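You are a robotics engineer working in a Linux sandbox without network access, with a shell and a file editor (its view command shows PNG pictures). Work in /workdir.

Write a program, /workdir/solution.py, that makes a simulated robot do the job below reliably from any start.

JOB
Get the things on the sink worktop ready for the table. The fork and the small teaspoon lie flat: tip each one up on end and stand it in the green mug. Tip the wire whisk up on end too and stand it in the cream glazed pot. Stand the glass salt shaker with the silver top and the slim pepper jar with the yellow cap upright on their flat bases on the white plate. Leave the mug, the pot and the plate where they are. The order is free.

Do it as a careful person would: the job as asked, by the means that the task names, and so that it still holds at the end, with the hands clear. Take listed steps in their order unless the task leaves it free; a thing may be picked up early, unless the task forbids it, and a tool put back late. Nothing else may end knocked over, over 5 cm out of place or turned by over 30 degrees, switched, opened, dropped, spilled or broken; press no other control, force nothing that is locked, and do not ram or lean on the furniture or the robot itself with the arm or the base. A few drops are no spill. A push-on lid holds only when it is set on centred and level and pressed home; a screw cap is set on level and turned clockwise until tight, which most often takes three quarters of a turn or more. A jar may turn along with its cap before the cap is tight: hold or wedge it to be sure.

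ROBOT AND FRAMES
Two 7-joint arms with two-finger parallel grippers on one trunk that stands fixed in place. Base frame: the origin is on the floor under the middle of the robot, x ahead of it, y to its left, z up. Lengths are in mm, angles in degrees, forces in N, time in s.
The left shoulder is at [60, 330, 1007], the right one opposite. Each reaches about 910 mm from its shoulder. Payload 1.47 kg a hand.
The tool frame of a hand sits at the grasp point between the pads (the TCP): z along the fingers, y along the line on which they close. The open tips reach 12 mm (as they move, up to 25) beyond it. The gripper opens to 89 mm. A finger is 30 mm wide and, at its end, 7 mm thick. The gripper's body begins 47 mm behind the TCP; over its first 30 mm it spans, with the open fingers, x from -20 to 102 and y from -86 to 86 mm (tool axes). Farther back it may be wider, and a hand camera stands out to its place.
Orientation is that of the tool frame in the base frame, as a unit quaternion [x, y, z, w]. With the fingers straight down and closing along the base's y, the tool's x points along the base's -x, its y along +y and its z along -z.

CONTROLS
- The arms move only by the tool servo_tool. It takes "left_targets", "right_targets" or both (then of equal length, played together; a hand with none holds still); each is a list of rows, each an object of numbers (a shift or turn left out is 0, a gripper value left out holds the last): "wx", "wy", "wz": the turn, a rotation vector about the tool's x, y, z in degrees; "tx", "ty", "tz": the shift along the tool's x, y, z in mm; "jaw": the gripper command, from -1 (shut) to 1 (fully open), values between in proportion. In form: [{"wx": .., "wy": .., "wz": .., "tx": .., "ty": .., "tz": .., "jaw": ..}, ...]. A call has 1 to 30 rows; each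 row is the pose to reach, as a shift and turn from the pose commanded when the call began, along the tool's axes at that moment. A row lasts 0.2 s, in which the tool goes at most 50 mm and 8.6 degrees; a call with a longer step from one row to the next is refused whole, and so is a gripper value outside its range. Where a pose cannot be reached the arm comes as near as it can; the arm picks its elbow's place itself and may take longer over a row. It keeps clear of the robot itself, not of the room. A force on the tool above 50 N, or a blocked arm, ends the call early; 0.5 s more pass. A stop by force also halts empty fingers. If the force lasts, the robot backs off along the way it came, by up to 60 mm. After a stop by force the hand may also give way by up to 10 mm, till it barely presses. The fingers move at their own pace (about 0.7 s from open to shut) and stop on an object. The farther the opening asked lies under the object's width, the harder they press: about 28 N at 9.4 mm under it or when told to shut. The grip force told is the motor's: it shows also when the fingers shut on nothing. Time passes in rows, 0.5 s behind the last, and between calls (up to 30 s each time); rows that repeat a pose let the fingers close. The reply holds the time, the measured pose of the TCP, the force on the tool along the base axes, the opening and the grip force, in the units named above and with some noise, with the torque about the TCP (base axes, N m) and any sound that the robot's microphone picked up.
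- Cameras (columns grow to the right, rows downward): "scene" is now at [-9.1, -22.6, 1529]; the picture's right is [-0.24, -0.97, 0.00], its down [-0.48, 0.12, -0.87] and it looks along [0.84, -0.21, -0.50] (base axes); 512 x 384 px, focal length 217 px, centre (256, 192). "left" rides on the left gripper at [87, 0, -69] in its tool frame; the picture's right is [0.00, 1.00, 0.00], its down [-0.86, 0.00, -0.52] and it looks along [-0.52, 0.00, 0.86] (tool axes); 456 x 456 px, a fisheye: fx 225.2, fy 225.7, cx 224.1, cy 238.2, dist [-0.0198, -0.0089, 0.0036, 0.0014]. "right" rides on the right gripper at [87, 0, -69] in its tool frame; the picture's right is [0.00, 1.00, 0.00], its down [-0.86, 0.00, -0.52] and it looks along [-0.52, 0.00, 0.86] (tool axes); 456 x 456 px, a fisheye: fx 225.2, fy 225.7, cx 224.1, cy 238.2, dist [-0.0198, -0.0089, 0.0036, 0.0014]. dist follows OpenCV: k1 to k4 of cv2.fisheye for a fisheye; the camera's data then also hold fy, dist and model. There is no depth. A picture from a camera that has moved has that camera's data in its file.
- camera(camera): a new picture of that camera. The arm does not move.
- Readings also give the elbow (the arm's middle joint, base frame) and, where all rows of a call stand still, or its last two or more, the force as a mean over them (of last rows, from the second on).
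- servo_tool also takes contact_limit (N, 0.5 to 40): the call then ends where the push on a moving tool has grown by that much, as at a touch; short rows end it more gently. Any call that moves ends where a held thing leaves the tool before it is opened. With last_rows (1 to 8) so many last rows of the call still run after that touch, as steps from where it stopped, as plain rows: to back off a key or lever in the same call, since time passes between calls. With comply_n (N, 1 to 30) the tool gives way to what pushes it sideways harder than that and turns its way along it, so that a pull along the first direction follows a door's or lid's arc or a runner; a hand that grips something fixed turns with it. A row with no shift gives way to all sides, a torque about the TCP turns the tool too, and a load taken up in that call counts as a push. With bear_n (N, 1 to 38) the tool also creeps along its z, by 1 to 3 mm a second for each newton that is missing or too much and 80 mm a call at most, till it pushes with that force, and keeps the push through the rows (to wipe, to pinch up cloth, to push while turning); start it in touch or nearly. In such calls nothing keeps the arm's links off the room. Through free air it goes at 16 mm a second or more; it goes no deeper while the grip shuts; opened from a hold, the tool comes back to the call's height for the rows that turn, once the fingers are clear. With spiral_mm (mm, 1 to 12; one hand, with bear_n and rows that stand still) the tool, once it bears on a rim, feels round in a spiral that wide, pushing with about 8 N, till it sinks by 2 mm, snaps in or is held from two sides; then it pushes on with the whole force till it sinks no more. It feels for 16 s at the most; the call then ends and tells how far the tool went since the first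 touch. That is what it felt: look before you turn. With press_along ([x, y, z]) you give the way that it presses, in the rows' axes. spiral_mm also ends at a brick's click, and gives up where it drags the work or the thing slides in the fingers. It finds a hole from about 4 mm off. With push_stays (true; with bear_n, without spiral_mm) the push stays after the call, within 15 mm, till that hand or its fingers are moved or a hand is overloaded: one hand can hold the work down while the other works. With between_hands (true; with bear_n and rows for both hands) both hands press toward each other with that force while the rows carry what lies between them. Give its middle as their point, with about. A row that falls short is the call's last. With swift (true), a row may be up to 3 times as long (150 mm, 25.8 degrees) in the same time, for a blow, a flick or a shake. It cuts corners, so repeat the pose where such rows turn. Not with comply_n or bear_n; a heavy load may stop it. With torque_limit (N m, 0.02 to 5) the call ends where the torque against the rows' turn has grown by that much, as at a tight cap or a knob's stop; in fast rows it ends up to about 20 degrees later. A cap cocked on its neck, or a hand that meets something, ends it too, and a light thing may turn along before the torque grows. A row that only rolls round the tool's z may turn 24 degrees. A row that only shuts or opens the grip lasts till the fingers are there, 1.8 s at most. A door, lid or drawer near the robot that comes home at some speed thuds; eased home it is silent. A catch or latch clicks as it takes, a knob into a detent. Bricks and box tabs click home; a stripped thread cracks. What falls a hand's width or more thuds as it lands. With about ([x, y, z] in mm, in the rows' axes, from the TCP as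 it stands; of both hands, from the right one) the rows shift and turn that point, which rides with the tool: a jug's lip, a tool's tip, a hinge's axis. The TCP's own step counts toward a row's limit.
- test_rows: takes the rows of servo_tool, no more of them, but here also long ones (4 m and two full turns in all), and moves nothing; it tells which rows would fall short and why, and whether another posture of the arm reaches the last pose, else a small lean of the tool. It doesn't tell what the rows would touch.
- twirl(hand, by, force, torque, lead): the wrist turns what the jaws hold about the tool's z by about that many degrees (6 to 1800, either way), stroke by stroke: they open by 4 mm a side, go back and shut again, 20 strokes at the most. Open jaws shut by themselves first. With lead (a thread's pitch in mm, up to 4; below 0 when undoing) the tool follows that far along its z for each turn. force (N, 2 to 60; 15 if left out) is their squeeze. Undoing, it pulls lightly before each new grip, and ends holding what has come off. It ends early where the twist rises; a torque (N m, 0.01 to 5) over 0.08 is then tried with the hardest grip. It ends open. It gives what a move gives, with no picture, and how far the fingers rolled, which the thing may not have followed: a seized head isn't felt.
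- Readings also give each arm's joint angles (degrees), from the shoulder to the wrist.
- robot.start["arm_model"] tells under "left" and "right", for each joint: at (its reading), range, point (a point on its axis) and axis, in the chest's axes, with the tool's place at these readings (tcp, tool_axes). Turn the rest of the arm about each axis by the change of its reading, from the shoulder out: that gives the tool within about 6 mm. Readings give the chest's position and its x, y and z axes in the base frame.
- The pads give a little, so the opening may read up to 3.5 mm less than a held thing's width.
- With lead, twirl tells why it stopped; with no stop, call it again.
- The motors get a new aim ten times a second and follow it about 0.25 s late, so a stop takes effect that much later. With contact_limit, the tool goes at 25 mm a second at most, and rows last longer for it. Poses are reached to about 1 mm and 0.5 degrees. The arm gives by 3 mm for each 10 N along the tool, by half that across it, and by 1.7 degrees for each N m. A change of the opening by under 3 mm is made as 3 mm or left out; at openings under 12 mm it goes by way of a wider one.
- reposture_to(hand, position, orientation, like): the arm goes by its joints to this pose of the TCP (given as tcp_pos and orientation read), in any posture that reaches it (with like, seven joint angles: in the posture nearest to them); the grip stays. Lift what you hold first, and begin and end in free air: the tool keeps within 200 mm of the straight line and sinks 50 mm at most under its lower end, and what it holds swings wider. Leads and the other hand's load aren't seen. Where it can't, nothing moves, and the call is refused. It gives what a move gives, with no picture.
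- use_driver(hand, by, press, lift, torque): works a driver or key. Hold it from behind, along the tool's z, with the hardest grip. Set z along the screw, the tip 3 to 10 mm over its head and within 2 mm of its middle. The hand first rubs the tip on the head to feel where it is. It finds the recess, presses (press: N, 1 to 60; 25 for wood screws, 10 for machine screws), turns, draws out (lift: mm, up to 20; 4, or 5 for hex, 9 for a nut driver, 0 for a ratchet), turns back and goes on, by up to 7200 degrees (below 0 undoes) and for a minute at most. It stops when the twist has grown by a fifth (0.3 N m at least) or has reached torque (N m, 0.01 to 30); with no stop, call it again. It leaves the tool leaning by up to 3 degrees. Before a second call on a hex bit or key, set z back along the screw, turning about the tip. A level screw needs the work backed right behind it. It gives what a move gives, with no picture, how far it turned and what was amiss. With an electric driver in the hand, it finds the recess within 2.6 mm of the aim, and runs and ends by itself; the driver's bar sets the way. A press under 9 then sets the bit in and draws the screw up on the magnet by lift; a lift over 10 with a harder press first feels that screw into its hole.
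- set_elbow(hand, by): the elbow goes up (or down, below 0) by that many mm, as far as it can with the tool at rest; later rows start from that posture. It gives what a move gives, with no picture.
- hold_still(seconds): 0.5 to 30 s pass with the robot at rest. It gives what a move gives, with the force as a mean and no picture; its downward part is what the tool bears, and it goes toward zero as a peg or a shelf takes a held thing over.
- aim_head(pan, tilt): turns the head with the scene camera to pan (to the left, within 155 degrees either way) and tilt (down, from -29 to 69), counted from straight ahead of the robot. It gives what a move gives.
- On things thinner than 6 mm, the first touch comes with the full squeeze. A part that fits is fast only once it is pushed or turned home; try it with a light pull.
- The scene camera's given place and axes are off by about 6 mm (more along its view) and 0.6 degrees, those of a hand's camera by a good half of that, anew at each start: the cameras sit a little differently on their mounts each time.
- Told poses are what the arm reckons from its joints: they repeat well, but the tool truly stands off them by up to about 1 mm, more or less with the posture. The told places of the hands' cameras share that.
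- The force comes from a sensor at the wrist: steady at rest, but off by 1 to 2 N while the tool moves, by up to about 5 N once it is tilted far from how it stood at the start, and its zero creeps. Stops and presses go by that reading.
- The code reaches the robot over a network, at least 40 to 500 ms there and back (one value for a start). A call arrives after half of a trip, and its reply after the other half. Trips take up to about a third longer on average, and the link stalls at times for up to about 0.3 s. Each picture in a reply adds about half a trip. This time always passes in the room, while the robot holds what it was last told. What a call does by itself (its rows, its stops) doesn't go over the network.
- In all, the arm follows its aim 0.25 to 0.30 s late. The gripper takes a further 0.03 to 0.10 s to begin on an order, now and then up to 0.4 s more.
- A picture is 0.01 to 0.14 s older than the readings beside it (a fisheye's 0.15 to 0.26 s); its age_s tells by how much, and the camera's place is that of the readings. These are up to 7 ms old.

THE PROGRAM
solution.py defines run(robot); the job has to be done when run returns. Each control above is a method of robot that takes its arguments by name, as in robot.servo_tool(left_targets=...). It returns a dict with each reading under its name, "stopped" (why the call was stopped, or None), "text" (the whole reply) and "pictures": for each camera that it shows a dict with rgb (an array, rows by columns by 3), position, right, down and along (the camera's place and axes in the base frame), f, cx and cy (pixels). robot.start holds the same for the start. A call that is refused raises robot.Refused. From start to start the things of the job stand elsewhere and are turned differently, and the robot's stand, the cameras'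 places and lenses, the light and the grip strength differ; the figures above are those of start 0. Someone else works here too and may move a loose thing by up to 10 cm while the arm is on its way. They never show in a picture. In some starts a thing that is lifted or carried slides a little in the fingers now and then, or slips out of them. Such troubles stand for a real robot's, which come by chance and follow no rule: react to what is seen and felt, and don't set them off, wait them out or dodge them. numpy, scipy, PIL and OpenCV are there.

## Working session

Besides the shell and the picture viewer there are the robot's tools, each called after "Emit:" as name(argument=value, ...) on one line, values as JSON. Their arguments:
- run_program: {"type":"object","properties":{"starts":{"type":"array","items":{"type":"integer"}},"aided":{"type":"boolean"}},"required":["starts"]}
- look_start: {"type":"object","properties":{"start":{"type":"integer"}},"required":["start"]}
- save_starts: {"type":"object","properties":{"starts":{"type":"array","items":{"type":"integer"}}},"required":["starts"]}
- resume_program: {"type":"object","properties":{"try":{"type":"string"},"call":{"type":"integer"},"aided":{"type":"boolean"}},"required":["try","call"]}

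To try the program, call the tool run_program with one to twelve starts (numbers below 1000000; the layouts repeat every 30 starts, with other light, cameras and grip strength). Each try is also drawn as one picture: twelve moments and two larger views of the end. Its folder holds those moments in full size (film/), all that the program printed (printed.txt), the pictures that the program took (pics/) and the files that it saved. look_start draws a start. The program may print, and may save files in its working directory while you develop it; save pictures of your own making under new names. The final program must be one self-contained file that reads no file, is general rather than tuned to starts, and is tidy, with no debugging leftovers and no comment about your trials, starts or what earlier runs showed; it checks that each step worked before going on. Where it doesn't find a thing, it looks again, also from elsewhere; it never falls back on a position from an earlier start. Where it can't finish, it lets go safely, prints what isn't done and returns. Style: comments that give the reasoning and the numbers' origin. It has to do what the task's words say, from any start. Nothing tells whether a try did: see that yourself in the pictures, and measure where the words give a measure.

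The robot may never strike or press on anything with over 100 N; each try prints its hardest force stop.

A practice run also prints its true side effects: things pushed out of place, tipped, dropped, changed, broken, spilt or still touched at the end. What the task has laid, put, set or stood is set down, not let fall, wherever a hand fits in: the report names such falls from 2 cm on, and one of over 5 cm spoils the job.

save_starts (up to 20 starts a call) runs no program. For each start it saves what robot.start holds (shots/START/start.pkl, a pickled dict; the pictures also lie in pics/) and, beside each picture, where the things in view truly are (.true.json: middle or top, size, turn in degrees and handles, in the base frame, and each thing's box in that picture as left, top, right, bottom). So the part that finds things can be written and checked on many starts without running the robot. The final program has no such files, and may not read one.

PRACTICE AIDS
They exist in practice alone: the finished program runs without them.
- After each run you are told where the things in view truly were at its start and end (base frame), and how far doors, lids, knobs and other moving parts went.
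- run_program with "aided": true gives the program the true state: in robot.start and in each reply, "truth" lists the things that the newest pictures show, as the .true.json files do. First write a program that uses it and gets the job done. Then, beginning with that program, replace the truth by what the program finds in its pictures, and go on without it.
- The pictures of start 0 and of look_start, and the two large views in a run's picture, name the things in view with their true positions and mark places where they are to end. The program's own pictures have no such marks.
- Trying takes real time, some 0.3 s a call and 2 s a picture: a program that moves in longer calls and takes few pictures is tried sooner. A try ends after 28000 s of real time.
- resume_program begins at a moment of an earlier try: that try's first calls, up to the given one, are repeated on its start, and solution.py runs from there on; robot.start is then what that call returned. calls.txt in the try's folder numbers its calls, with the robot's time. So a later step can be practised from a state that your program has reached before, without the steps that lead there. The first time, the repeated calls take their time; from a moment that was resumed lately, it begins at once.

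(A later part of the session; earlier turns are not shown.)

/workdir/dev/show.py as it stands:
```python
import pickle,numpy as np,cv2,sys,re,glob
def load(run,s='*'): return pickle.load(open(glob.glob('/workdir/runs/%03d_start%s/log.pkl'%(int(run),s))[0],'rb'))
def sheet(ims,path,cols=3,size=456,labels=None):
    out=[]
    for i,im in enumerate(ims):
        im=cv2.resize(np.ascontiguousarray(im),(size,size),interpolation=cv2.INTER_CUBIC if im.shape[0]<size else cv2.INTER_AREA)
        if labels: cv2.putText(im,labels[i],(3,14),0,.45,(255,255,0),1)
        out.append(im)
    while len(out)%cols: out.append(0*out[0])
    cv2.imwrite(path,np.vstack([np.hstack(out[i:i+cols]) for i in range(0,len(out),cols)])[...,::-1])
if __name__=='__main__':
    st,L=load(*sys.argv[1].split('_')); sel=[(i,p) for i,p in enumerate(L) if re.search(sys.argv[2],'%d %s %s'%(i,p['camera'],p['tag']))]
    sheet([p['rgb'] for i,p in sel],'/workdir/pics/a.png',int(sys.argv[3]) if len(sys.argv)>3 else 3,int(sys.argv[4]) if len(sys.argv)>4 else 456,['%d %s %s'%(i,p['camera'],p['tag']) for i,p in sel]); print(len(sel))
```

Emit:
run_program(starts=[103,116,97,108,119,96], aided=true)

```text
start 103: the program ran to its end; ended at 378 s after 214 calls; force stops 0; side effects: none; picture: runs/018_start103/film.png
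truly, at the start (base frame, mm): teaspoon middle [531.0, 144.0, 917.0], turned -166.0 degrees; enamel mug middle [866.0, 105.0, 950.0], turned -167.0 degrees; fork middle [619.0, 85.0, 921.0], turned -180.0 degrees; whisk middle [619.0, 20.0, 937.0], turned 180.0 degrees; glazed plant pot middle [909.0, -120.0, 1017.0], turned 90.0 degrees; spice jar middle [425.0, -310.0, 960.0], turned -77.0 degrees; side plate top [671.0, -147.0, 916.0], turned -3.0 degrees; salt shaker middle [383.0, -64.0, 954.0], turned 46.0 degrees; lid middle [425.0, -310.0, 1004.0], turned -77.0 degrees
truly, at the end (base frame, mm): teaspoon middle [785.0, 94.0, 915.0], turned -108.0 degrees; enamel mug middle [867.0, 105.0, 950.0], turned -167.0 degrees; fork middle [913.0, 98.0, 987.0], turned 163.0 degrees; whisk middle [891.0, -145.0, 1035.0], turned 30.0 degrees; glazed plant pot middle [909.0, -120.0, 1017.0], turned 90.0 degrees; spice jar middle [650.0, -126.0, 966.0], turned -67.0 degrees; side plate top [671.0, -147.0, 916.0], turned -3.0 degrees; salt shaker middle [693.0, -168.0, 960.0], turned 26.0 degrees
truly, parts that move: sink unit cupboard door turns from 0 (shut) to 94 (open) degrees: 0 at the start, 0 to 0 on the way, 0 at the end; tap spout turns from 0 (shut) to 60 (open) degrees: 0 at the start, 0 to 0 on the way, 0 at the end
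.0, 98.0, 987.0], 53, 163.0)
== whisk left relay t 156.3 at [619.  18. 910.] up [49.9 86.4 -6.5] tool z [ 10.4  18.  -97.8]
  spy before centre in tool [41.9 -0.3 -4.8] tilt 0 yaw 178.0 [910.0, 963.0] w 46.8 F [ 0.3  0.9 -0.3]
  shut 20.0 28.3 planned centre in tool [[41.8  0.  -6.6]]
  carried None 3.2 s; w 20.0 max rise 0.0
  spy above centre in tool [42.2 -1.5 -4.7] tilt 1 yaw -121.0 [922.0, 976.0] w 20.0 F [-0.6  0.6 -1.2]
  lowered stopped in row 8 (left hand): the force on the tool changed by as much as was asked; the commanded pose now lies on the row's line, as far along as the tool got [ 0.4 -0.2  0.1] [-0.8  0.6  0.1]
== whisk right  t 192.5 at [481. -95. 910.] up [-33.   -8.9  94. ] tool z [94.6 25.3 20.4]
  spy before centre in tool [-106.8    0.2   26.4] tilt 0 yaw -121.0 [910.0, 963.0] w 47.2 F [-0.4  0.1 -0.4]
  shut 20.8 27.5 planned centre in tool [[-107.8    0.    25.2]]
  carried None 7.4 s; w 20.8 max rise 437.0
  spy above centre in tool [-106.6    1.1   27.3] tilt 114 yaw 16.0 [1134.0, 1420.0] w 20.8 F [ 2.3 -1.2 -0.6]
  lowered None [-0.8  0.5  1. ] [ 1.7 -1.5  0.5]
  placed? ([891.0, -145.0, 1035.0], 129, 30.0)
== salt shaker right  t 258.3 at [402.  -64.  954.9] up [  0.  -0. 100.] tool z [  -0.    0. -100.]
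  shut 37.6 28.1 planned centre in tool [[ 2.   0.  22.5]]
  spy shut centre in tool [ 0.5  0.6 22.4] tilt 0 yaw 46.0 [910.0, 998.0] w 37.6 F [ 0.1  0.2 -0.2]
  carried None 4.4 s; w 37.6 max rise 20.0
  spy above centre in tool [ 0.3 -0.1 22.3] tilt 1 yaw 26.0 [956.0, 1045.0] w 37.6 F [-0.1  0.1 -1.6]
  lowered stopped in row 8 (right hand): the force on the tool changed by as much as was asked; the commanded pose now lies on the row's line, as far along as the tool got [ 0.5 -0.1  0.1] [0.3 0.5 0.1]
  placed? ([693.0, -168.0, 960.0], 0, 26.0)
== pepper jar right  t 303.1 at [ 446.5 -310.   961. ] up [ -0.   0. 100.] tool z [  -0.    0. -100.]
  shut 42.0 27.7 planned centre in tool [[ 0.  -0.  21.7]]
  spy shut centre in tool [-0.   0.1 22.4] tilt 0 yaw -77.0 [910.0, 1010.0] w 42.0 F [-0.2  0.5 -0.2]
  carried None 3.8 s; w 42.0 max rise 20.0
  spy above centre in tool [-0.4  0.3 23.8] tilt 0 yaw -68.0 [957.0, 1057.0] w 42.0 F [-0.1  0.2 -1.4]
  lowered stopped in row 8 (right hand): the force on the tool changed by as much as was asked; the commanded pose now lies on the row's line, as far along as the tool got [ 0.4 -0.4 -0.4] [0.  0.4 0. ]
  placed? ([650.0, -126.0, 966.0], 0, -67.0)
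SETBACK the teaspoon is not to be seen

start 116: the program ran to its end; ended at 383 s after 203 calls; force stops 0; side effects: none; picture: runs/018_start116/film.png
truly, at the start (base frame, mm): teaspoon middle [729.0, 57.0, 917.0], turned -180.0 degrees; enamel mug middle [871.0, 36.0, 950.0], turned 97.0 degrees; fork middle [446.0, 97.0, 921.0], turned -161.0 degrees; whisk middle [544.0, -69.0, 937.0], turned 170.0 degrees; glazed plant pot middle [889.0, -216.0, 1017.0], turned 11.0 degrees; spice jar middle [391.0, -328.0, 960.0], turned -106.0 degrees; side plate top [579.0, -357.0, 916.0], turned 2.0 degrees; salt shaker middle [405.0, -199.0, 954.0], turned -148.0 degrees; lid middle [391.0, -328.0, 1004.0], turned -106.0 degrees
truly, at the end (base frame, mm): teaspoon middle [901.0, 9.0, 968.0], turned -167.0 degrees; enamel mug middle [881.0, 33.0, 950.0], turned 101.0 degrees; fork middle [917.0, 25.0, 988.0], turned -178.0 degrees; whisk middle [863.0, -221.0, 1044.0], turned -33.0 degrees; glazed plant pot middle [889.0, -216.0, 1017.0], turned 11.0 degrees; spice jar middle [557.0, -338.0, 966.0], turned -86.0 degrees; side plate top [579.0, -357.0, 916.0], turned 2.0 degrees; salt shaker middle [599.0, -379.0, 960.0], turned -154.0 degrees
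truly, parts that move: sink unit cupboard door turns from 0 (shut) to 94 (open) degrees: 0 at the start, 0 to 0 on the way, 0 at the end; tap spout turns from 0 (shut) to 60 (open) degrees: 0 at the start, 0 to 0 on the way, 0 at the end
0.1]
  spy before centre in tool [-29.9   0.6  13.6] tilt 0 yaw -161.0 [910.0, 932.0] w 35.7 F [ 0.7 -0.2  2.4]
  shut 9.7 27.8 planned centre in tool [[-30.    0.   13.8]]
  carried None 5.3 s; w 9.7 max rise 187.0
  spy above centre in tool [-30.5  -0.6  14.9] tilt 80 yaw -152.0 [1012.0, 1209.0] w 9.7 F [ 0.6 -0.3  0.3]
  lowered None [-0.5 -0.4 -1.3] [ 0.9 -0.4 -0.1]
  placed? ([917.0, 25.0, 988.0], 54, -178.0)
== whisk right  t 214.7 at [544. -69. 910.] up [-17.1  29.6  94. ] tool z [97.2  4.5 23.2]
  spy before centre in tool [-118.    -0.4    0.2] tilt 0 yaw 170.0 [910.0, 963.0] w 46.8 F [0.3 0.6 0.6]
  shut 20.8 27.7 planned centre in tool [[-118.     0.    -0.3]]
  carried None 8.4 s; w 20.8 max rise 441.0
  spy above centre in tool [-121.3    3.5    0.6] tilt 103 yaw -51.0 [1129.0, 1425.0] w 20.8 F [ 3.   1.2 -3. ]
  lowered stopped in row 12 (right hand): the force on the tool changed by as much as was asked; the commanded pose now lies on the row's line, as far along as the tool got [0.1 0.2 5.1] [ 2.9  2.  -1.8]
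  spy down centre in tool [-122.     4.1    0.3] tilt 103 yaw -50.0 [909.0, 1206.0] w 20.8 F [ 2.9  2.  -1.8]
  placed? ([863.0, -221.0, 1044.0], 63, -33.0)
== salt shaker right  t 284.1 at [ 424.  -199.   954.9] up [ -0.   0. 100.] tool z [ 10.  -56.5 -81.9]
  shut 38.0 27.6 planned centre in tool [[ 8.6  0.  19.2]]
  spy shut centre in tool [ 7.9 -0.4 19.6] tilt 0 yaw -149.0 [910.0, 998.0] w 38.0 F [0.4 0.3 1.6]
  carried None 3.9 s; w 38.0 max rise 20.0
  spy above centre in tool [ 6.6 -2.4 21.5] tilt 0 yaw -154.0 [957.0, 1045.0] w 38.0 F [0.4 0.7 0.9]
  lowered stopped in row 7 (right hand): the force on the tool changed by as much as was asked; the commanded pose now lies on the row's line, as far along as the tool got [0.  0.1 0.3] [0.6 0.4 2.1]
  placed? ([599.0, -379.0, 960.0], 0, -154.0)
== pepper jar right  t 329.0 at [ 412.5 -328.   961. ] up [  0.  -0. 100.] tool z [ 26.2 -22.  -94. ]
  shut 41.6 28.1 planned centre in tool [[ 4.1  0.  20.9]]
  spy shut centre in tool [ 4.1 -1.1 22.6] tilt 0 yaw -106.0 [910.0, 1010.0] w 41.6 F [0.2 0.7 1.4]
  carried None 3.2 s; w 41.6 max rise 20.0
  spy above centre in tool [ 3.5 -2.8 22.7] tilt 0 yaw -86.0 [957.0, 1057.0] w 41.6 F [ 0.4  0.6 -1.7]
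  lowered stopped in row 8 (right hand): the force on the tool changed by as much as was asked; the commanded pose now lies on the row's line, as far along as the tool got [0.1 0.4 1. ] [0.6 0.4 0.8]
  placed? ([557.0, -338.0, 966.0], 0, -86.0)

start 97: the program ran to its end; ended at 381 s after 243 calls; force stops 0; side effects: spice tipped; side plate was pushed out of place; picture: runs/018_start97/film.png
truly, at the start (base frame, mm): teaspoon middle [415.0, 152.0, 917.0], turned -31.0 degrees; enamel mug middle [810.0, 105.0, 950.0], turned 131.0 degrees; fork middle [446.0, 50.0, 921.0], turned 11.0 degrees; whisk middle [540.0, -47.0, 937.0], turned -180.0 degrees; glazed plant pot middle [861.0, -185.0, 1017.0], turned -35.0 degrees; spice jar middle [435.0, -405.0, 960.0], turned -79.0 degrees; side plate top [590.0, -237.0, 916.0], turned 90.0 degrees; salt shaker middle [386.0, -157.0, 954.0], turned -40.0 degrees; lid middle [435.0, -405.0, 1004.0], turned -79.0 degrees
truly, at the end (base frame, mm): teaspoon middle [835.0, 66.0, 974.0], turned 166.0 degrees; enamel mug middle [811.0, 104.0, 950.0], turned 131.0 degrees; fork middle [830.0, 61.0, 986.0], turned 109.0 degrees; whisk middle [837.0, -183.0, 1042.0], turned -39.0 degrees; glazed plant pot middle [861.0, -185.0, 1017.0], turned -35.0 degrees; spice jar middle [503.0, -273.0, 932.0], turned -62.0 degrees; side plate top [657.0, -191.0, 916.0], turned 82.0 degrees; salt shaker middle [685.0, -198.0, 960.0], turned -75.0 degrees
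truly, parts that move: sink unit cupboard door turns from 0 (shut) to 94 (open) degrees: 0 at the start, 0 to 0 on the way, 0 at the end
.0
  spy above centre in tool [-119.7    1.4    2.2] tilt 95 yaw -62.0 [1129.0, 1424.0] w 20.9 F [ 1.4  1.4 -2.5]
  lowered stopped in row 12 (right hand): the force on the tool changed by as much as was asked; the commanded pose now lies on the row's line, as far along as the tool got [-1.2 -0.1 10.1] [ 1.   1.6 -1.7]
  spy down centre in tool [-119.3    0.     2.3] tilt 95 yaw -63.0 [918.0, 1212.0] w 20.9 F [ 1.   1.6 -1.7]
  placed? ([837.0, -183.0, 1042.0], 75, -39.0)
== salt shaker right  t 282.1 at [ 405.  -157.   954.9] up [  0.   0. 100.] tool z [  -0.   -0. -100.]
  shut 37.7 20.9 planned centre in tool [[ 2.   0.  22.5]]
  spy shut centre in tool [ 0.7 -0.4 22.5] tilt 0 yaw -40.0 [910.0, 998.0] w 37.7 F [ 0.3  0.5 -0.1]
  carried None 3.8 s; w 37.7 max rise 20.0
  spy above centre in tool [ 0.1 -0.  22.8] tilt 1 yaw -66.0 [958.0, 1046.0] w 37.7 F [ 0.1  0.3 -1.2]
  lowered stopped in row 8 (right hand): the force on the tool changed by as much as was asked; the commanded pose now lies on the row's line, as far along as the tool got [-0.1  0.3  0.3] [ 0.5  0.8 -0.2]
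  placed? ([621.0, -236.0, 960.0], 0, -66.0)
== pepper jar right  t 325.2 at [ 456.5 -405.   961. ] up [  0.  -0. 100.] tool z [ 26.2 -22.  -94. ]
  shut 42.7 20.4 planned centre in tool [[ 4.1  0.  20.9]]
  spy shut centre in tool [ 5.2  0.2 21.1] tilt 0 yaw -79.0 [910.0, 1010.0] w 42.7 F [0.8 0.1 0. ]
  carried None 2.9 s; w 40.3 max rise 20.0
  spy above centre in tool [-0.3 -5.3 53.3] tilt 8 yaw -44.0 [928.0, 1035.0] w 40.3 F [-0.3 -0.5  2.1]
  lowered stopped in row 2 (right hand): the force on the tool changed by as much as was asked; the commanded pose now lies on the row's line, as far along as the tool got [ 0.1 -0.3 32.7] [ 0.5 -0.2  2.8]
  placed? ([503.0, -273.0, 932.0], 90, -62.0)
SETBACK not placed
  TOPPLED {'name': 'spice jar', 'centre': [503.0, -273.0, 932.0], 'size': [43.0, 43.0, 100.0], 'yaw': -62.0, 'tilt': 90, 'foot_top_z': [903.0, 961.0]}
  TOPPLED {'name': 'spice jar', 'centre': [503.0, -273.0, 932.0], 'size': [43.0, 43.0, 100.0], 'yaw': -62.0, 'tilt': 90, 'foot_top_z': [903.0, 961.0]}
SETBACK the pepper jar is not to be seen
  TOPPLED {'name': 'spice jar', 'centre': [503.0, -273.0, 932.0], 'size': [43.0, 43.0, 100.0], 'yaw': -62.0, 'tilt': 90, 'foot_top_z': [903.0, 961.0]}
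  TOPPLED {'name': 'spice jar', 'centre': [503.0, -273.0, 932.0], 'size': [43.0, 43.0, 100.0], 'yaw': -62.0, 'tilt': 90, 'foot_top_z': [903.0, 961.0]}
SETBACK the pepper jar is not to be seen

start 108: the program ran to its end; ended at 306 s after 182 calls; force stops 0; side effects: none; picture: runs/018_start108/film.png
truly, at the start (base frame, mm): teaspoon middle [645.0, 140.0, 917.0], turned -16.0 degrees; enamel mug middle [889.0, 79.0, 950.0], turned 89.0 degrees; fork middle [490.0, 46.0, 921.0], turned -180.0 degrees; whisk middle [440.0, -11.0, 937.0], turned 179.0 degrees; glazed plant pot middle [848.0, -156.0, 1017.0], turned 8.0 degrees; spice jar middle [338.0, -94.0, 960.0], turned -174.0 degrees; side plate top [588.0, -199.0, 916.0], turned 18.0 degrees; salt shaker middle [364.0, -292.0, 954.0], turned 10.0 degrees; lid middle [338.0, -94.0, 1004.0], turned -174.0 degrees
truly, at the end (base frame, mm): enamel mug middle [894.0, 74.0, 950.0], turned 89.0 degrees; fork middle [918.0, 35.0, 988.0], turned 129.0 degrees; whisk middle [824.0, -143.0, 1036.0], turned -48.0 degrees; glazed plant pot middle [848.0, -156.0, 1017.0], turned 8.0 degrees; spice jar middle [540.0, -189.0, 968.0], turned 156.0 degrees; side plate top [591.0, -200.0, 916.0], turned 19.0 degrees; salt shaker middle [621.0, -199.0, 960.0], turned 36.0 degrees
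truly, parts that move: sink unit cupboard door turns from 0 (shut) to 94 (open) degrees: 0 at the start, 0 to 0 on the way, 0 at the end; tap spout turns from 0 (shut) to 60 (open) degrees: 0 at the start, 0 to 0 on the way, 0 at the end
0.2 -0. ]
  spy before centre in tool [-30.2  -0.3  13.8] tilt 0 yaw -180.0 [910.0, 932.0] w 36.0 F [ 0.  -0.2  2.3]
  shut 9.6 20.7 planned centre in tool [[-30.    0.   13.8]]
  carried None 4.9 s; w 9.6 max rise 177.0
  spy above centre in tool [-31.6  -1.1  14.2] tilt 87 yaw 84.0 [1005.0, 1199.0] w 9.6 F [0.  0.7 0.7]
  lowered stopped in row 5 (left hand): the force on the tool changed by as much as was asked; the commanded pose now lies on the row's line, as far along as the tool got [0.8 1.5 3.7] [0.2 0.9 1.7]
  spy down centre in tool [-30.4  -1.1  12.6] tilt 85 yaw 89.0 [917.0, 1111.0] w 9.6 F [0.2 0.9 1.7]
  placed? ([918.0, 35.0, 988.0], 54, 129.0)
== whisk right  t 157.6 at [440. -11. 910.] up [-8.9 33.  94. ] tool z [ 96.9  20.9 -13.5]
  spy before centre in tool [-108.    -0.5   26.8] tilt 0 yaw 179.0 [910.0, 963.0] w 46.3 F [-0.3 -0.4  0.3]
  shut 20.9 20.5 planned centre in tool [[-107.8    0.    25.2]]
  carried None 6.8 s; w 20.9 max rise 430.0
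  spy above centre in tool [-107.     0.4   27.5] tilt 94 yaw -63.0 [1132.0, 1426.0] w 20.9 F [ 0.1 -0.6 -1.1]
  lowered None [-0.5  0.8  1.5] [-0.1  0.   0.7]
  placed? ([824.0, -143.0, 1036.0], 114, -48.0)
== salt shaker right  t 217.7 at [ 383.  -292.   954.9] up [  0.  -0. 100.] tool z [  -0.    0. -100.]
  shut 37.2 20.5 planned centre in tool [[ 2.   0.  22.5]]
  spy shut centre in tool [-0.1 -0.5 22.5] tilt 0 yaw 10.0 [910.0, 998.0] w 37.2 F [-0.1 -0.5 -0.1]
  carried None 3.5 s; w 36.7 max rise 20.0
  spy above centre in tool [-0.6 -0.9 23.7] tilt 0 yaw 35.0 [955.0, 1044.0] w 36.7 F [-0.2  0.2 -0.6]
  lowered stopped in row 8 (right hand): the force on the tool changed by as much as was asked; the commanded pose now lies on the row's line, as far along as the tool got [0.2 0.4 1.2] [ 0.3 -0.4  0.1]
  placed? ([618.0, -198.0, 960.0], 0, 35.0)
== pepper jar right  t 259.9 at [359.5 -94.  961. ] up [ -0.   0. 100.] tool z [  -0.    0. -100.]
  shut 42.7 20.2 planned centre in tool [[ 0.  -0.  21.7]]
  spy shut centre in tool [ 0.1 -0.5 22.5] tilt 0 yaw -174.0 [910.0, 1010.0] w 42.7 F [-0.1  0.   0.2]
  carried None 3.3 s; w 38.4 max rise 20.0
  spy above centre in tool [-21.1  -1.   51.5] tilt 8 yaw 156.0 [926.0, 1032.0] w 38.4 F [-0.5  0.4 -0.8]
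  lowered stopped in row 2 (right hand): the force on the tool changed by as much as was asked; the commanded pose now lies on the row's line, as far along as the tool got [ 0.4 -0.2 29.6] [ 0.6 -0.2  0.1]
  placed? ([540.0, -189.0, 968.0], 8, 156.0)

start 119: the program ran to its end; ended at 323 s after 177 calls; force stops 0; side effects: none; picture: runs/018_start119/film.png
truly, at the start (base frame, mm): teaspoon middle [538.0, 130.0, 917.0], turned -97.0 degrees; enamel mug middle [695.0, 92.0, 950.0], turned 153.0 degrees; fork middle [418.0, -2.0, 921.0], turned 94.0 degrees; whisk middle [490.0, -145.0, 937.0], turned -180.0 degrees; glazed plant pot middle [799.0, -311.0, 1017.0], turned -117.0 degrees; spice jar middle [367.0, -395.0, 960.0], turned 18.0 degrees; side plate top [540.0, -335.0, 916.0], turned 90.0 degrees; salt shaker middle [397.0, -225.0, 954.0], turned -118.0 degrees; lid middle [367.0, -395.0, 1004.0], turned 18.0 degrees
truly, at the end (base frame, mm): teaspoon middle [711.0, 72.0, 967.0], turned 106.0 degrees; enamel mug middle [695.0, 92.0, 950.0], turned 153.0 degrees; fork middle [709.0, 52.0, 987.0], turned 96.0 degrees; whisk middle [817.0, -298.0, 1039.0], turned -133.0 degrees; glazed plant pot middle [799.0, -311.0, 1017.0], turned -117.0 degrees; spice jar middle [519.0, -314.0, 966.0], turned 47.0 degrees; side plate top [540.0, -335.0, 916.0], turned 90.0 degrees; salt shaker middle [562.0, -356.0, 960.0], turned -88.0 degrees
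truly, parts that move: sink unit cupboard door turns from 0 (shut) to 94 (open) degrees: 0 at the start, 0 to 0 on the way, 0 at the end; tap spout turns from 0 (shut) to 60 (open) degrees: 0 at the start, 0 to 0 on the way, 0 at the end
.0 [1000.0, 1137.0] w 8.7 F [-1.1  2.1 -1.4]
  lowered None [-0.2  0.3  0.6] [-1.4  2.2 -1.5]
  placed? ([732.0, 109.0, 978.0], 68, -136.0)
== fork left  t 111.4 at [418.  -2. 910.] up [ -0.  -34.2  94. ] tool z [ -0.  -90.9 -41.6]
  touch True [-0.2  0.3 -0.3]
  spy before centre in tool [-45.5  -0.1  26.1] tilt 0 yaw 94.0 [910.0, 932.0] w 36.1 F [-0.1  0.4  1.4]
  shut 10.8 27.8 planned centre in tool [[-45.7   0.   26.5]]
  carried None 4.6 s; w 10.8 max rise 194.0
  spy above centre in tool [-46.5   0.5  27.4] tilt 78 yaw 89.0 [1000.0, 1195.0] w 10.8 F [0.6 1.4 2.5]
  lowered None [0.1 0.3 0.7] [0.6 1.2 4.4]
  placed? ([709.0, 52.0, 987.0], 53, 96.0)
== whisk right  t 164.4 at [ 490. -145.  910.] up [17.1 29.6 94. ] tool z [ 95.   -6.8 -30.4]
  spy before centre in tool [-107.6   -1.2   26.8] tilt 0 yaw -180.0 [910.0, 963.0] w 47.1 F [0.5 0.  0.1]
  shut 20.7 28.0 planned centre in tool [[-107.8    0.    25.2]]
  carried None 5.8 s; w 20.7 max rise 432.0
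  spy above centre in tool [-107.1    0.5   26.9] tilt 84 yaw -110.0 [1132.0, 1429.0] w 20.7 F [-3.3 -1.1  0.1]
  lowered None [-0.2  0.2  1.2] [-3.6 -1.5  0.8]
  placed? ([817.0, -298.0, 1039.0], 83, -133.0)
== salt shaker right  t 227.3 at [ 416.  -225.   954.9] up [  0.   0. 100.] tool z [-28.7 -49.7 -81.9]
  shut 37.5 28.1 planned centre in tool [[ 8.6  0.  19.2]]
  spy shut centre in tool [ 7.1 -0.1 19.8] tilt 0 yaw -118.0 [910.0, 998.0] w 37.5 F [ 0.6 -0.9 -1.1]
  carried None 3.4 s; w 37.5 max rise 20.0
  spy above centre in tool [ 7.3  0.2 19.1] tilt 1 yaw -88.0 [957.0, 1045.0] w 37.5 F [ 0.  -0.4 -2.4]
  lowered stopped in row 8 (right hand): the force on the tool changed by as much as was asked; the commanded pose now lies on the row's line, as far along as the tool got [ 0.  -0.2  0.1] [ 0.5 -0.9 -1.5]
  placed? ([562.0, -356.0, 960.0], 0, -88.0)
== pepper jar right  t 270.1 at [ 388.5 -395.   961. ] up [  0.  -0. 100.] tool z [ 17.1 -29.6 -94. ]
  shut 42.1 27.6 planned centre in tool [[ 4.1  0.  20.9]]
  spy shut centre in tool [ 4.   0.4 22.8] tilt 0 yaw 18.0 [910.0, 1010.0] w 42.1 F [ 0.  -0.2 -0.4]
  carried None 3.1 s; w 42.1 max rise 20.0
  spy above centre in tool [ 4.7  0.8 23.8] tilt 0 yaw 47.0 [956.0, 1056.0] w 42.1 F [ 0.3  0.  -1.4]
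  lowered stopped in row 7 (right hand): the force on the tool changed by as much as was asked; the commanded pose now lies on the row's line, as far along as the tool got [ 0.5 -0.1  0.9] [ 0.1 -0.3 -0.2]
  placed? ([519.0, -314.0, 966.0], 0, 47.0)

start 96: the program ran to its end; ended at 327 s after 184 calls; force stops 0; side effects: none; picture: runs/018_start96/film.png
truly, at the start (base frame, mm): teaspoon middle [510.0, -52.0, 917.0], turned -90.0 degrees; enamel mug middle [553.0, 223.0, 950.0], turned -58.0 degrees; fork middle [565.0, -52.0, 921.0], turned -90.0 degrees; whisk middle [630.0, -52.0, 937.0], turned -90.0 degrees; glazed plant pot middle [912.0, 240.0, 1017.0], turned -10.0 degrees; spice jar middle [844.0, -146.0, 960.0], turned 48.0 degrees; side plate top [820.0, -2.0, 916.0], turned 180.0 degrees; salt shaker middle [544.0, -197.0, 954.0], turned 155.0 degrees
truly, at the end (base frame, mm): teaspoon middle [539.0, 268.0, 974.0], turned -78.0 degrees; enamel mug middle [552.0, 227.0, 950.0], turned -59.0 degrees; fork middle [541.0, 267.0, 991.0], turned -79.0 degrees; whisk middle [885.0, 231.0, 1035.0], turned 7.0 degrees; glazed plant pot middle [912.0, 240.0, 1017.0], turned -10.0 degrees; spice jar middle [790.0, -2.0, 966.0], turned 63.0 degrees; side plate top [820.0, -2.0, 916.0], turned 180.0 degrees; salt shaker middle [850.0, -2.0, 960.0], turned -170.0 degrees
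truly, parts that move: tap spout turns from 0 (shut) to 60 (open) degrees: 0 at the start, 0 to 0 on the way, 0 at the end; sink unit cupboard door turns from 0 (shut) to 94 (open) degrees: 0 at the start, 0 to 0 on the way, 0 at the end; tap lever turns from 0 (shut) to 40 (open) degrees: -0 at the start, -0 to -0 on the way, -0 at the end
0.2]
  spy before centre in tool [-30.2  -0.4  13.6] tilt 0 yaw -90.0 [910.0, 932.0] w 35.6 F [ 0.  -0.1  1.8]
  shut 10.0 21.2 planned centre in tool [[-30.    0.   13.8]]
  carried None 4.5 s; w 10.0 max rise 187.0
  spy above centre in tool [-31.3  -0.7  15. ] tilt 78 yaw -75.0 [1012.0, 1207.0] w 10.0 F [-0.9 -1.6 -1.3]
  lowered stopped in row 6 (right hand): the force on the tool changed by as much as was asked; the commanded pose now lies on the row's line, as far along as the tool got [-0.4  0.5 26.5] [-1.1 -1.8 -0.8]
  spy down centre in tool [-30.2   0.1  12.1] tilt 75 yaw -74.0 [936.0, 1131.0] w 9.6 F [-1.1 -1.8 -0.8]
  placed? ([541.0, 267.0, 991.0], 57, -79.0)
== whisk left  t 145.1 at [628. -48. 910.] up [-34.2   0.   94. ] tool z [85.4 49.5 15.8]
  spy before centre in tool [-107.2   -0.5   25.9] tilt 0 yaw -91.0 [910.0, 963.0] w 47.2 F [ 0.1 -0.7  0.2]
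  shut 20.8 20.8 planned centre in tool [[-107.8    0.    25.2]]
  carried None 7.5 s; w 20.8 max rise 438.0
  spy above centre in tool [-108.     1.3   26.9] tilt 111 yaw 6.0 [1129.0, 1423.0] w 20.8 F [ 2.4 -0.4  1.9]
  lowered None [-0.3 -0.   1.9] [ 1.4 -0.9  5.1]
  placed? ([885.0, 231.0, 1035.0], 129, 7.0)
== salt shaker left  t 215.1 at [ 563.  -197.   954.9] up [  0.  -0. 100.] tool z [ 58.7 -49.2 -64.3]
  shut 38.0 20.6 planned centre in tool [[-8.   0.  19.7]]
  spy shut centre in tool [-9.1 -0.1 17.8] tilt 0 yaw 155.0 [910.0, 998.0] w 38.0 F [ 1.5 -1.1  1.2]
  carried None 4.5 s; w 38.0 max rise 20.0
  spy above centre in tool [-9.3 -0.2 18.1] tilt 0 yaw -169.0 [955.0, 1044.0] w 38.0 F [ 1.4 -0.6  0.3]
  lowered stopped in row 8 (left hand): the force on the tool changed by as much as was asked; the commanded pose now lies on the row's line, as far along as the tool got [ 0.3  0.4 -0. ] [ 1.6 -0.6  1.9]
  placed? ([850.0, -2.0, 960.0], 0, -170.0)
== pepper jar right  t 264.0 at [ 865.5 -146.   961. ] up [  0.  -0. 100.] tool z [ 76.6  -0.  -64.3]
  shut 42.8 21.1 planned centre in tool [[ 9.2  0.  17.4]]
  spy shut centre in tool [10.1  0.3 18.3] tilt 0 yaw 48.0 [910.0, 1010.0] w 42.8 F [ 0.2  0.3 -0.3]
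  carried None 3.1 s; w 42.8 max rise 20.0
  spy above centre in tool [10.   0.1 17.9] tilt 0 yaw 63.0 [957.0, 1058.0] w 42.8 F [ 1.   0.2 -1.6]
  lowered stopped in row 8 (right hand): the force on the tool changed by as much as was asked; the commanded pose now lies on the row's line, as far along as the tool got [0.2 0.2 0.7] [0.7 0.3 0. ]
  placed? ([790.0, -2.0, 966.0], 0, 63.0)
```

```bash
cd /workdir; for s in 103 116 97 108 119 96; do echo "#### $s"; awk '/^== whisk/{exit} {print}' runs/018_start$s/printed.txt | sed 's/; the commanded pose.*got//; s/the force on the tool changed by as much as was asked/FORCE/' | cut -c1-170; done
```

```text
#### 103
== teaspoon left  t 48.5 at [531. 144. 910.] up [33.  -8.9 94. ] tool z [ 91.2 -24.4 -33. ]
  touch True [ 0.3 -0.2 -0.1]
  spy before centre in tool [-38.4  -0.5  17.7] tilt 0 yaw -166.0 [910.0, 924.0] w 33.6 F [0.1 0.1 1.4]
  shut 8.8 28.0 planned centre in tool [[-38.    0.   18.2]]
  carried stopped in row 13 (left hand): the held thing left the tool; the commanded pose is now the measured one 3.4 s; w 0.0 max rise 160.0
  spy stopped centre in tool [-107.2   16.7   69.9] tilt 155 yaw -108.0 [895.0, 935.0] w 0.0 F [ 1.   2.4 -1.6]
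  LOST at [800.4 109.  996.5] rise 86.50537893363662
SETBACK the teaspoon slipped out
SETBACK the teaspoon is not to be seen
== fork left  t 107.0 at [619.  85. 910.] up [33.  -8.9 94. ] tool z [ 94.3 -25.3 -21.8]
  touch True [ 0.1  0.4 -0.2]
  spy before centre in tool [-30.3   0.6  13.4] tilt 0 yaw -180.0 [910.0, 932.0] w 35.6 F [0.1 0.6 1.8]
  shut 9.6 27.3 planned centre in tool [[-30.    0.   13.8]]
  carried None 4.3 s; w 9.6 max rise 176.0
  spy above centre in tool [-30.5   0.1  14.4] tilt 77 yaw 166.0 [1001.0, 1196.0] w 9.6 F [ 2.9  3.3 -2.3]
  lowered None [-0.2 -0.1  0.1] [ 3.1  3.8 -1. ]
  placed? ([913.0, 98.0, 987.0], 53, 163.0)
#### 116
== teaspoon left relay t 49.0 at [729.  57. 910.] up [100.   -0.   -1.2] tool z [ 40.7  -0.  -91.4]
  touch True [-0.  -0.1  0.2]
  spy before centre in tool [-7.4  0.6 27.4] tilt 0 yaw -180.0 [910.0, 924.0] w 34.4 F [ 0.7 -0.4  1.8]
  shut 6.3 27.0 planned centre in tool [[-7.5 -0.  27.6]]
  carried None 3.1 s; w 6.3 max rise 0.0
  spy above centre in tool [-6.1 -0.5 25.9] tilt 1 yaw 180.0 [924.0, 940.0] w 6.3 F [ 0.4 -0.3 -0.1]
  lowered stopped in row 8 (left hand): FORCE [ 0.5 -0.7  0.4] [0.7 0.2 1.3]
== teaspoon left  t 101.7 at [588.  69. 910.] up [33.   8.9 94. ] tool z [ 92.  -27.1 -28.4]
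  touch True [-0.1 -0.6 -0.1]
  spy before centre in tool [-32.   -0.7  17.6] tilt 0 yaw 180.0 [910.0, 924.0] w 34.0 F [0.3 0.  2.1]
  shut 8.8 27.8 planned centre in tool [[-32.    0.   18.2]]
  carried None 4.2 s; w 8.8 max rise 154.0
  spy above centre in tool [-33.9   0.2  18.7] tilt 74 yaw -167.0 [997.0, 1138.0] w 8.8 F [ 0.5  0.  -0.1]
  lowered None [ 0.3 -0.1 -0.1] [ 1.7 -0.2  1.6]
  placed? ([886.0, 27.0, 966.0], 49, -171.0)
== fork left  t 157.9 at [446.  97. 910.] up [33.   8.9 94. ] tool z [ 95.  -25.9 -17.3]
  touch True [-0.4  0.6 -0.1]
  spy before centre in tool [-29.9   0.6  13.6] tilt 0 yaw -161.0 [910.0, 932.0] w 35.7 F [ 0.7 -0.2  2.4]
  shut 9.7 27.8 planned centre in tool [[-30.    0.   13.8]]
  carried None 5.3 s; w 9.7 max rise 187.0
  spy above centre in tool [-30.5  -0.6  14.9] tilt 80 yaw -152.0 [1012.0, 1209.0] w 9.7 F [ 0.6 -0.3  0.3]
  lowered None [-0.5 -0.4 -1.3] [ 0.9 -0.4 -0.1]
  placed? ([917.0, 25.0, 988.0], 54, -178.0)
#### 97
== teaspoon right  t 39.2 at [415. 152. 910.] up [ 8.9 33.  94. ] tool z [ 69.5  66.1 -28.4]
  touch True [0.4 0.3 0.1]
  spy before centre in tool [-89.6   6.   17.8] tilt 0 yaw -30.0 [910.0, 924.0] w 33.6 F [0.  0.1 2.1]
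  shut 0.0 17.3 planned centre in tool [[-32.    0.   18.2]]
SETBACK the fingers did not get the teaspoon
== teaspoon right  t 71.5 at [468. 128. 910.] up [-17.1  29.6  94. ] tool z [ 51.3  84.4 -15.9]
  touch True [0.2 0.3 0.2]
  spy before centre in tool [-38.   -0.7  18. ] tilt 0 yaw -30.0 [910.0, 924.0] w 33.1 F [-0.4 -0.2  1.8]
  shut 8.9 20.8 planned centre in tool [[-38.    0.   18.2]]
  carried stopped in row 8 (right hand): the held thing left the tool; the commanded pose is now the measured one 2.1 s; w 0.0 max rise 144.0
  spy stopped centre in tool [ 7.8 21.5 34. ] tilt 18 yaw 13.0 [906.0, 929.0] w 0.0 F [ 0.   0.1 -0.2]
  LOST at [569.7  91.4 926.4] rise 16.38742875138098
SETBACK the teaspoon slipped out
== teaspoon left  t 105.9 at [550. 138. 910.] up [ 17.1 -29.6  94. ] tool z [ 47.2 -81.7 -33. ]
  touch True [ 0.5 -0.6  0.2]
  spy before centre in tool [-37.6   0.7  17.9] tilt 18 yaw 13.0 [906.0, 929.0] w 33.6 F [-0.9  0.1  2.5]
  shut 7.9 20.9 planned centre in tool [[-38.    0.   18.2]]
  carried None 7.5 s; w 3.1 max rise 160.0
  spy above centre in tool [-37.7   2.3  18.1] tilt 100 yaw 141.0 [999.0, 1139.0] w 3.1 F [-0.3 -0.2 -0.5]
  lowered None [-0.4  0.1  0.4] [-0.3  0.1 -0.2]
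  placed? ([833.0, 66.0, 979.0], 97, 142.0)
== fork left  t 170.4 at [446.  50. 910.] up [ 17.1 -29.6  94. ] tool z [ 48.8 -84.5 -21.8]
  touch True [ 0.5 -0.5 -0.3]
  spy before centre in tool [-29.4   0.5  13.6] tilt 0 yaw 11.0 [910.0, 932.0] w 35.5 F [-1.   0.3  1.9]
  shut 9.6 21.1 planned centre in tool [[-30.    0.   13.8]]
  carried None 6.5 s; w 9.6 max rise 187.0
  spy above centre in tool [-30.3   0.4  14.5] tilt 77 yaw 122.0 [1014.0, 1209.0] w 9.6 F [-0.5 -0.5 -0.3]
  lowered None [ 0.1 -0.  -0.6] [-0.5  0.2  0. ]
  placed? ([830.0, 61.0, 986.0], 53, 109.0)
#### 108
== teaspoon left  t 43.3 at [645. 140. 910.] up [ 17.1 -29.6  94. ] tool z [ 84.2 -45.8 -28.4]
  touch True [-0.3 -0.2  0.2]
  spy before centre in tool [-32.2   0.4  17.9] tilt 0 yaw -16.0 [910.0, 924.0] w 34.3 F [0.3 0.2 2.3]
  shut 8.9 20.9 planned centre in tool [[-32.    0.   18.2]]
  carried None 8.0 s; w 8.9 max rise 154.0
  spy above centre in tool [-32.7   1.5  18.4] tilt 74 yaw 119.0 [1000.0, 1140.0] w 8.9 F [0.  0.7 1.3]
  lowered None [-0.6 -1.1 -0.3] [0.1 0.6 1.7]
  placed? ([905.0, 38.0, 976.0], 66, 126.0)
== fork left  t 101.5 at [490.  46. 910.] up [  8.9 -33.   94. ] tool z [ 96.2 -27.   -4.8]
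  touch True [ 0.1 -0.2 -0. ]
  spy before centre in tool [-30.2  -0.3  13.8] tilt 0 yaw -180.0 [910.0, 932.0] w 36.0 F [ 0.  -0.2  2.3]
  shut 9.6 20.7 planned centre in tool [[-30.    0.   13.8]]
  carried None 4.9 s; w 9.6 max rise 177.0
  spy above centre in tool [-31.6  -1.1  14.2] tilt 87 yaw 84.0 [1005.0, 1199.0] w 9.6 F [0.  0.7 0.7]
  lowered stopped in row 5 (left hand): FORCE [0.8 1.5 3.7] [0.2 0.9 1.7]
  spy down centre in tool [-30.4  -1.1  12.6] tilt 85 yaw 89.0 [917.0, 1111.0] w 9.6 F [0.2 0.9 1.7]
  placed? ([918.0, 35.0, 988.0], 54, 129.0)
#### 119
== teaspoon left  t 49.9 at [538. 130. 910.] up [24.2 24.2 94. ] tool z [ 66.7  66.7 -33. ]
  touch True [ 0.6  0.6 -0. ]
  spy before centre in tool [-38.5  -0.5  17.7] tilt 0 yaw -97.0 [910.0, 924.0] w 34.0 F [0.  0.4 2. ]
  shut 8.7 27.8 planned centre in tool [[-38.    0.   18.2]]
  carried None 4.3 s; w 8.7 max rise 160.0
  spy above centre in tool [-38.   -1.4  18.3] tilt 71 yaw -138.0 [1000.0, 1137.0] w 8.7 F [-1.1  2.1 -1.4]
  lowered None [-0.2  0.3  0.6] [-1.4  2.2 -1.5]
  placed? ([732.0, 109.0, 978.0], 68, -136.0)
== fork left  t 111.4 at [418.  -2. 910.] up [ -0.  -34.2  94. ] tool z [ -0.  -90.9 -41.6]
  touch True [-0.2  0.3 -0.3]
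  spy before centre in tool [-45.5  -0.1  26.1] tilt 0 yaw 94.0 [910.0, 932.0] w 36.1 F [-0.1  0.4  1.4]
  shut 10.8 27.8 planned centre in tool [[-45.7   0.   26.5]]
  carried None 4.6 s; w 10.8 max rise 194.0
  spy above centre in tool [-46.5   0.5  27.4] tilt 78 yaw 89.0 [1000.0, 1195.0] w 10.8 F [0.6 1.4 2.5]
  lowered None [0.1 0.3 0.7] [0.6 1.2 4.4]
  placed? ([709.0, 52.0, 987.0], 53, 96.0)
#### 96
== teaspoon right  t 30.9 at [510. -52. 910.] up [-8.9 33.  94. ] tool z [-24.4  91.2 -33. ]
  touch True [ 0.9 -0.1  0.1]
  spy before centre in tool [-37.9  -0.8  17.8] tilt 0 yaw -90.0 [910.0, 924.0] w 34.0 F [-0.1  0.   2.1]
  shut 8.8 21.8 planned centre in tool [[-38.    0.   18.2]]
  carried None 4.3 s; w 8.8 max rise 160.0
  spy above centre in tool [-38.1   0.3  18. ] tilt 70 yaw -76.0 [999.0, 1135.0] w 8.8 F [-1.2 -1.2 -1.1]
  lowered None [-0.1  0.5 -0.3] [-0.9 -1.7 -0.9]
  placed? ([536.0, 268.0, 979.0], 69, -75.0)
== fork right  t 91.0 at [565. -52. 910.] up [-8.9 33.  94. ] tool z [-25.3  94.3 -21.8]
  touch True [ 0.4  0.1 -0.2]
  spy before centre in tool [-30.2  -0.4  13.6] tilt 0 yaw -90.0 [910.0, 932.0] w 35.6 F [ 0.  -0.1  1.8]
  shut 10.0 21.2 planned centre in tool [[-30.    0.   13.8]]
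  carried None 4.5 s; w 10.0 max rise 187.0
  spy above centre in tool [-31.3  -0.7  15. ] tilt 78 yaw -75.0 [1012.0, 1207.0] w 10.0 F [-0.9 -1.6 -1.3]
  lowered stopped in row 6 (right hand): FORCE [-0.4  0.5 26.5] [-1.1 -1.8 -0.8]
  spy down centre in tool [-30.2   0.1  12.1] tilt 75 yaw -74.0 [936.0, 1131.0] w 9.6 F [-1.1 -1.8 -0.8]
  placed? ([541.0, 267.0, 991.0], 57, -79.0)
```

```bash
cd /workdir/dev; python3 - <<'EOF'
from show import *
ims=[];lab=[]
for s in (97,108,103):
    st,L=load(18,s)
    for i,p in enumerate(L):
        if re.match('before (tea|fork)|hover (tea|fork)',p['tag']): ims.append(p['rgb']); lab.append('%d %d %s'%(s,i,p['tag']))
sheet(ims[:16],'/workdir/pics/a.png',4,400,lab[:16])
EOF
```

```text
(no output)
```

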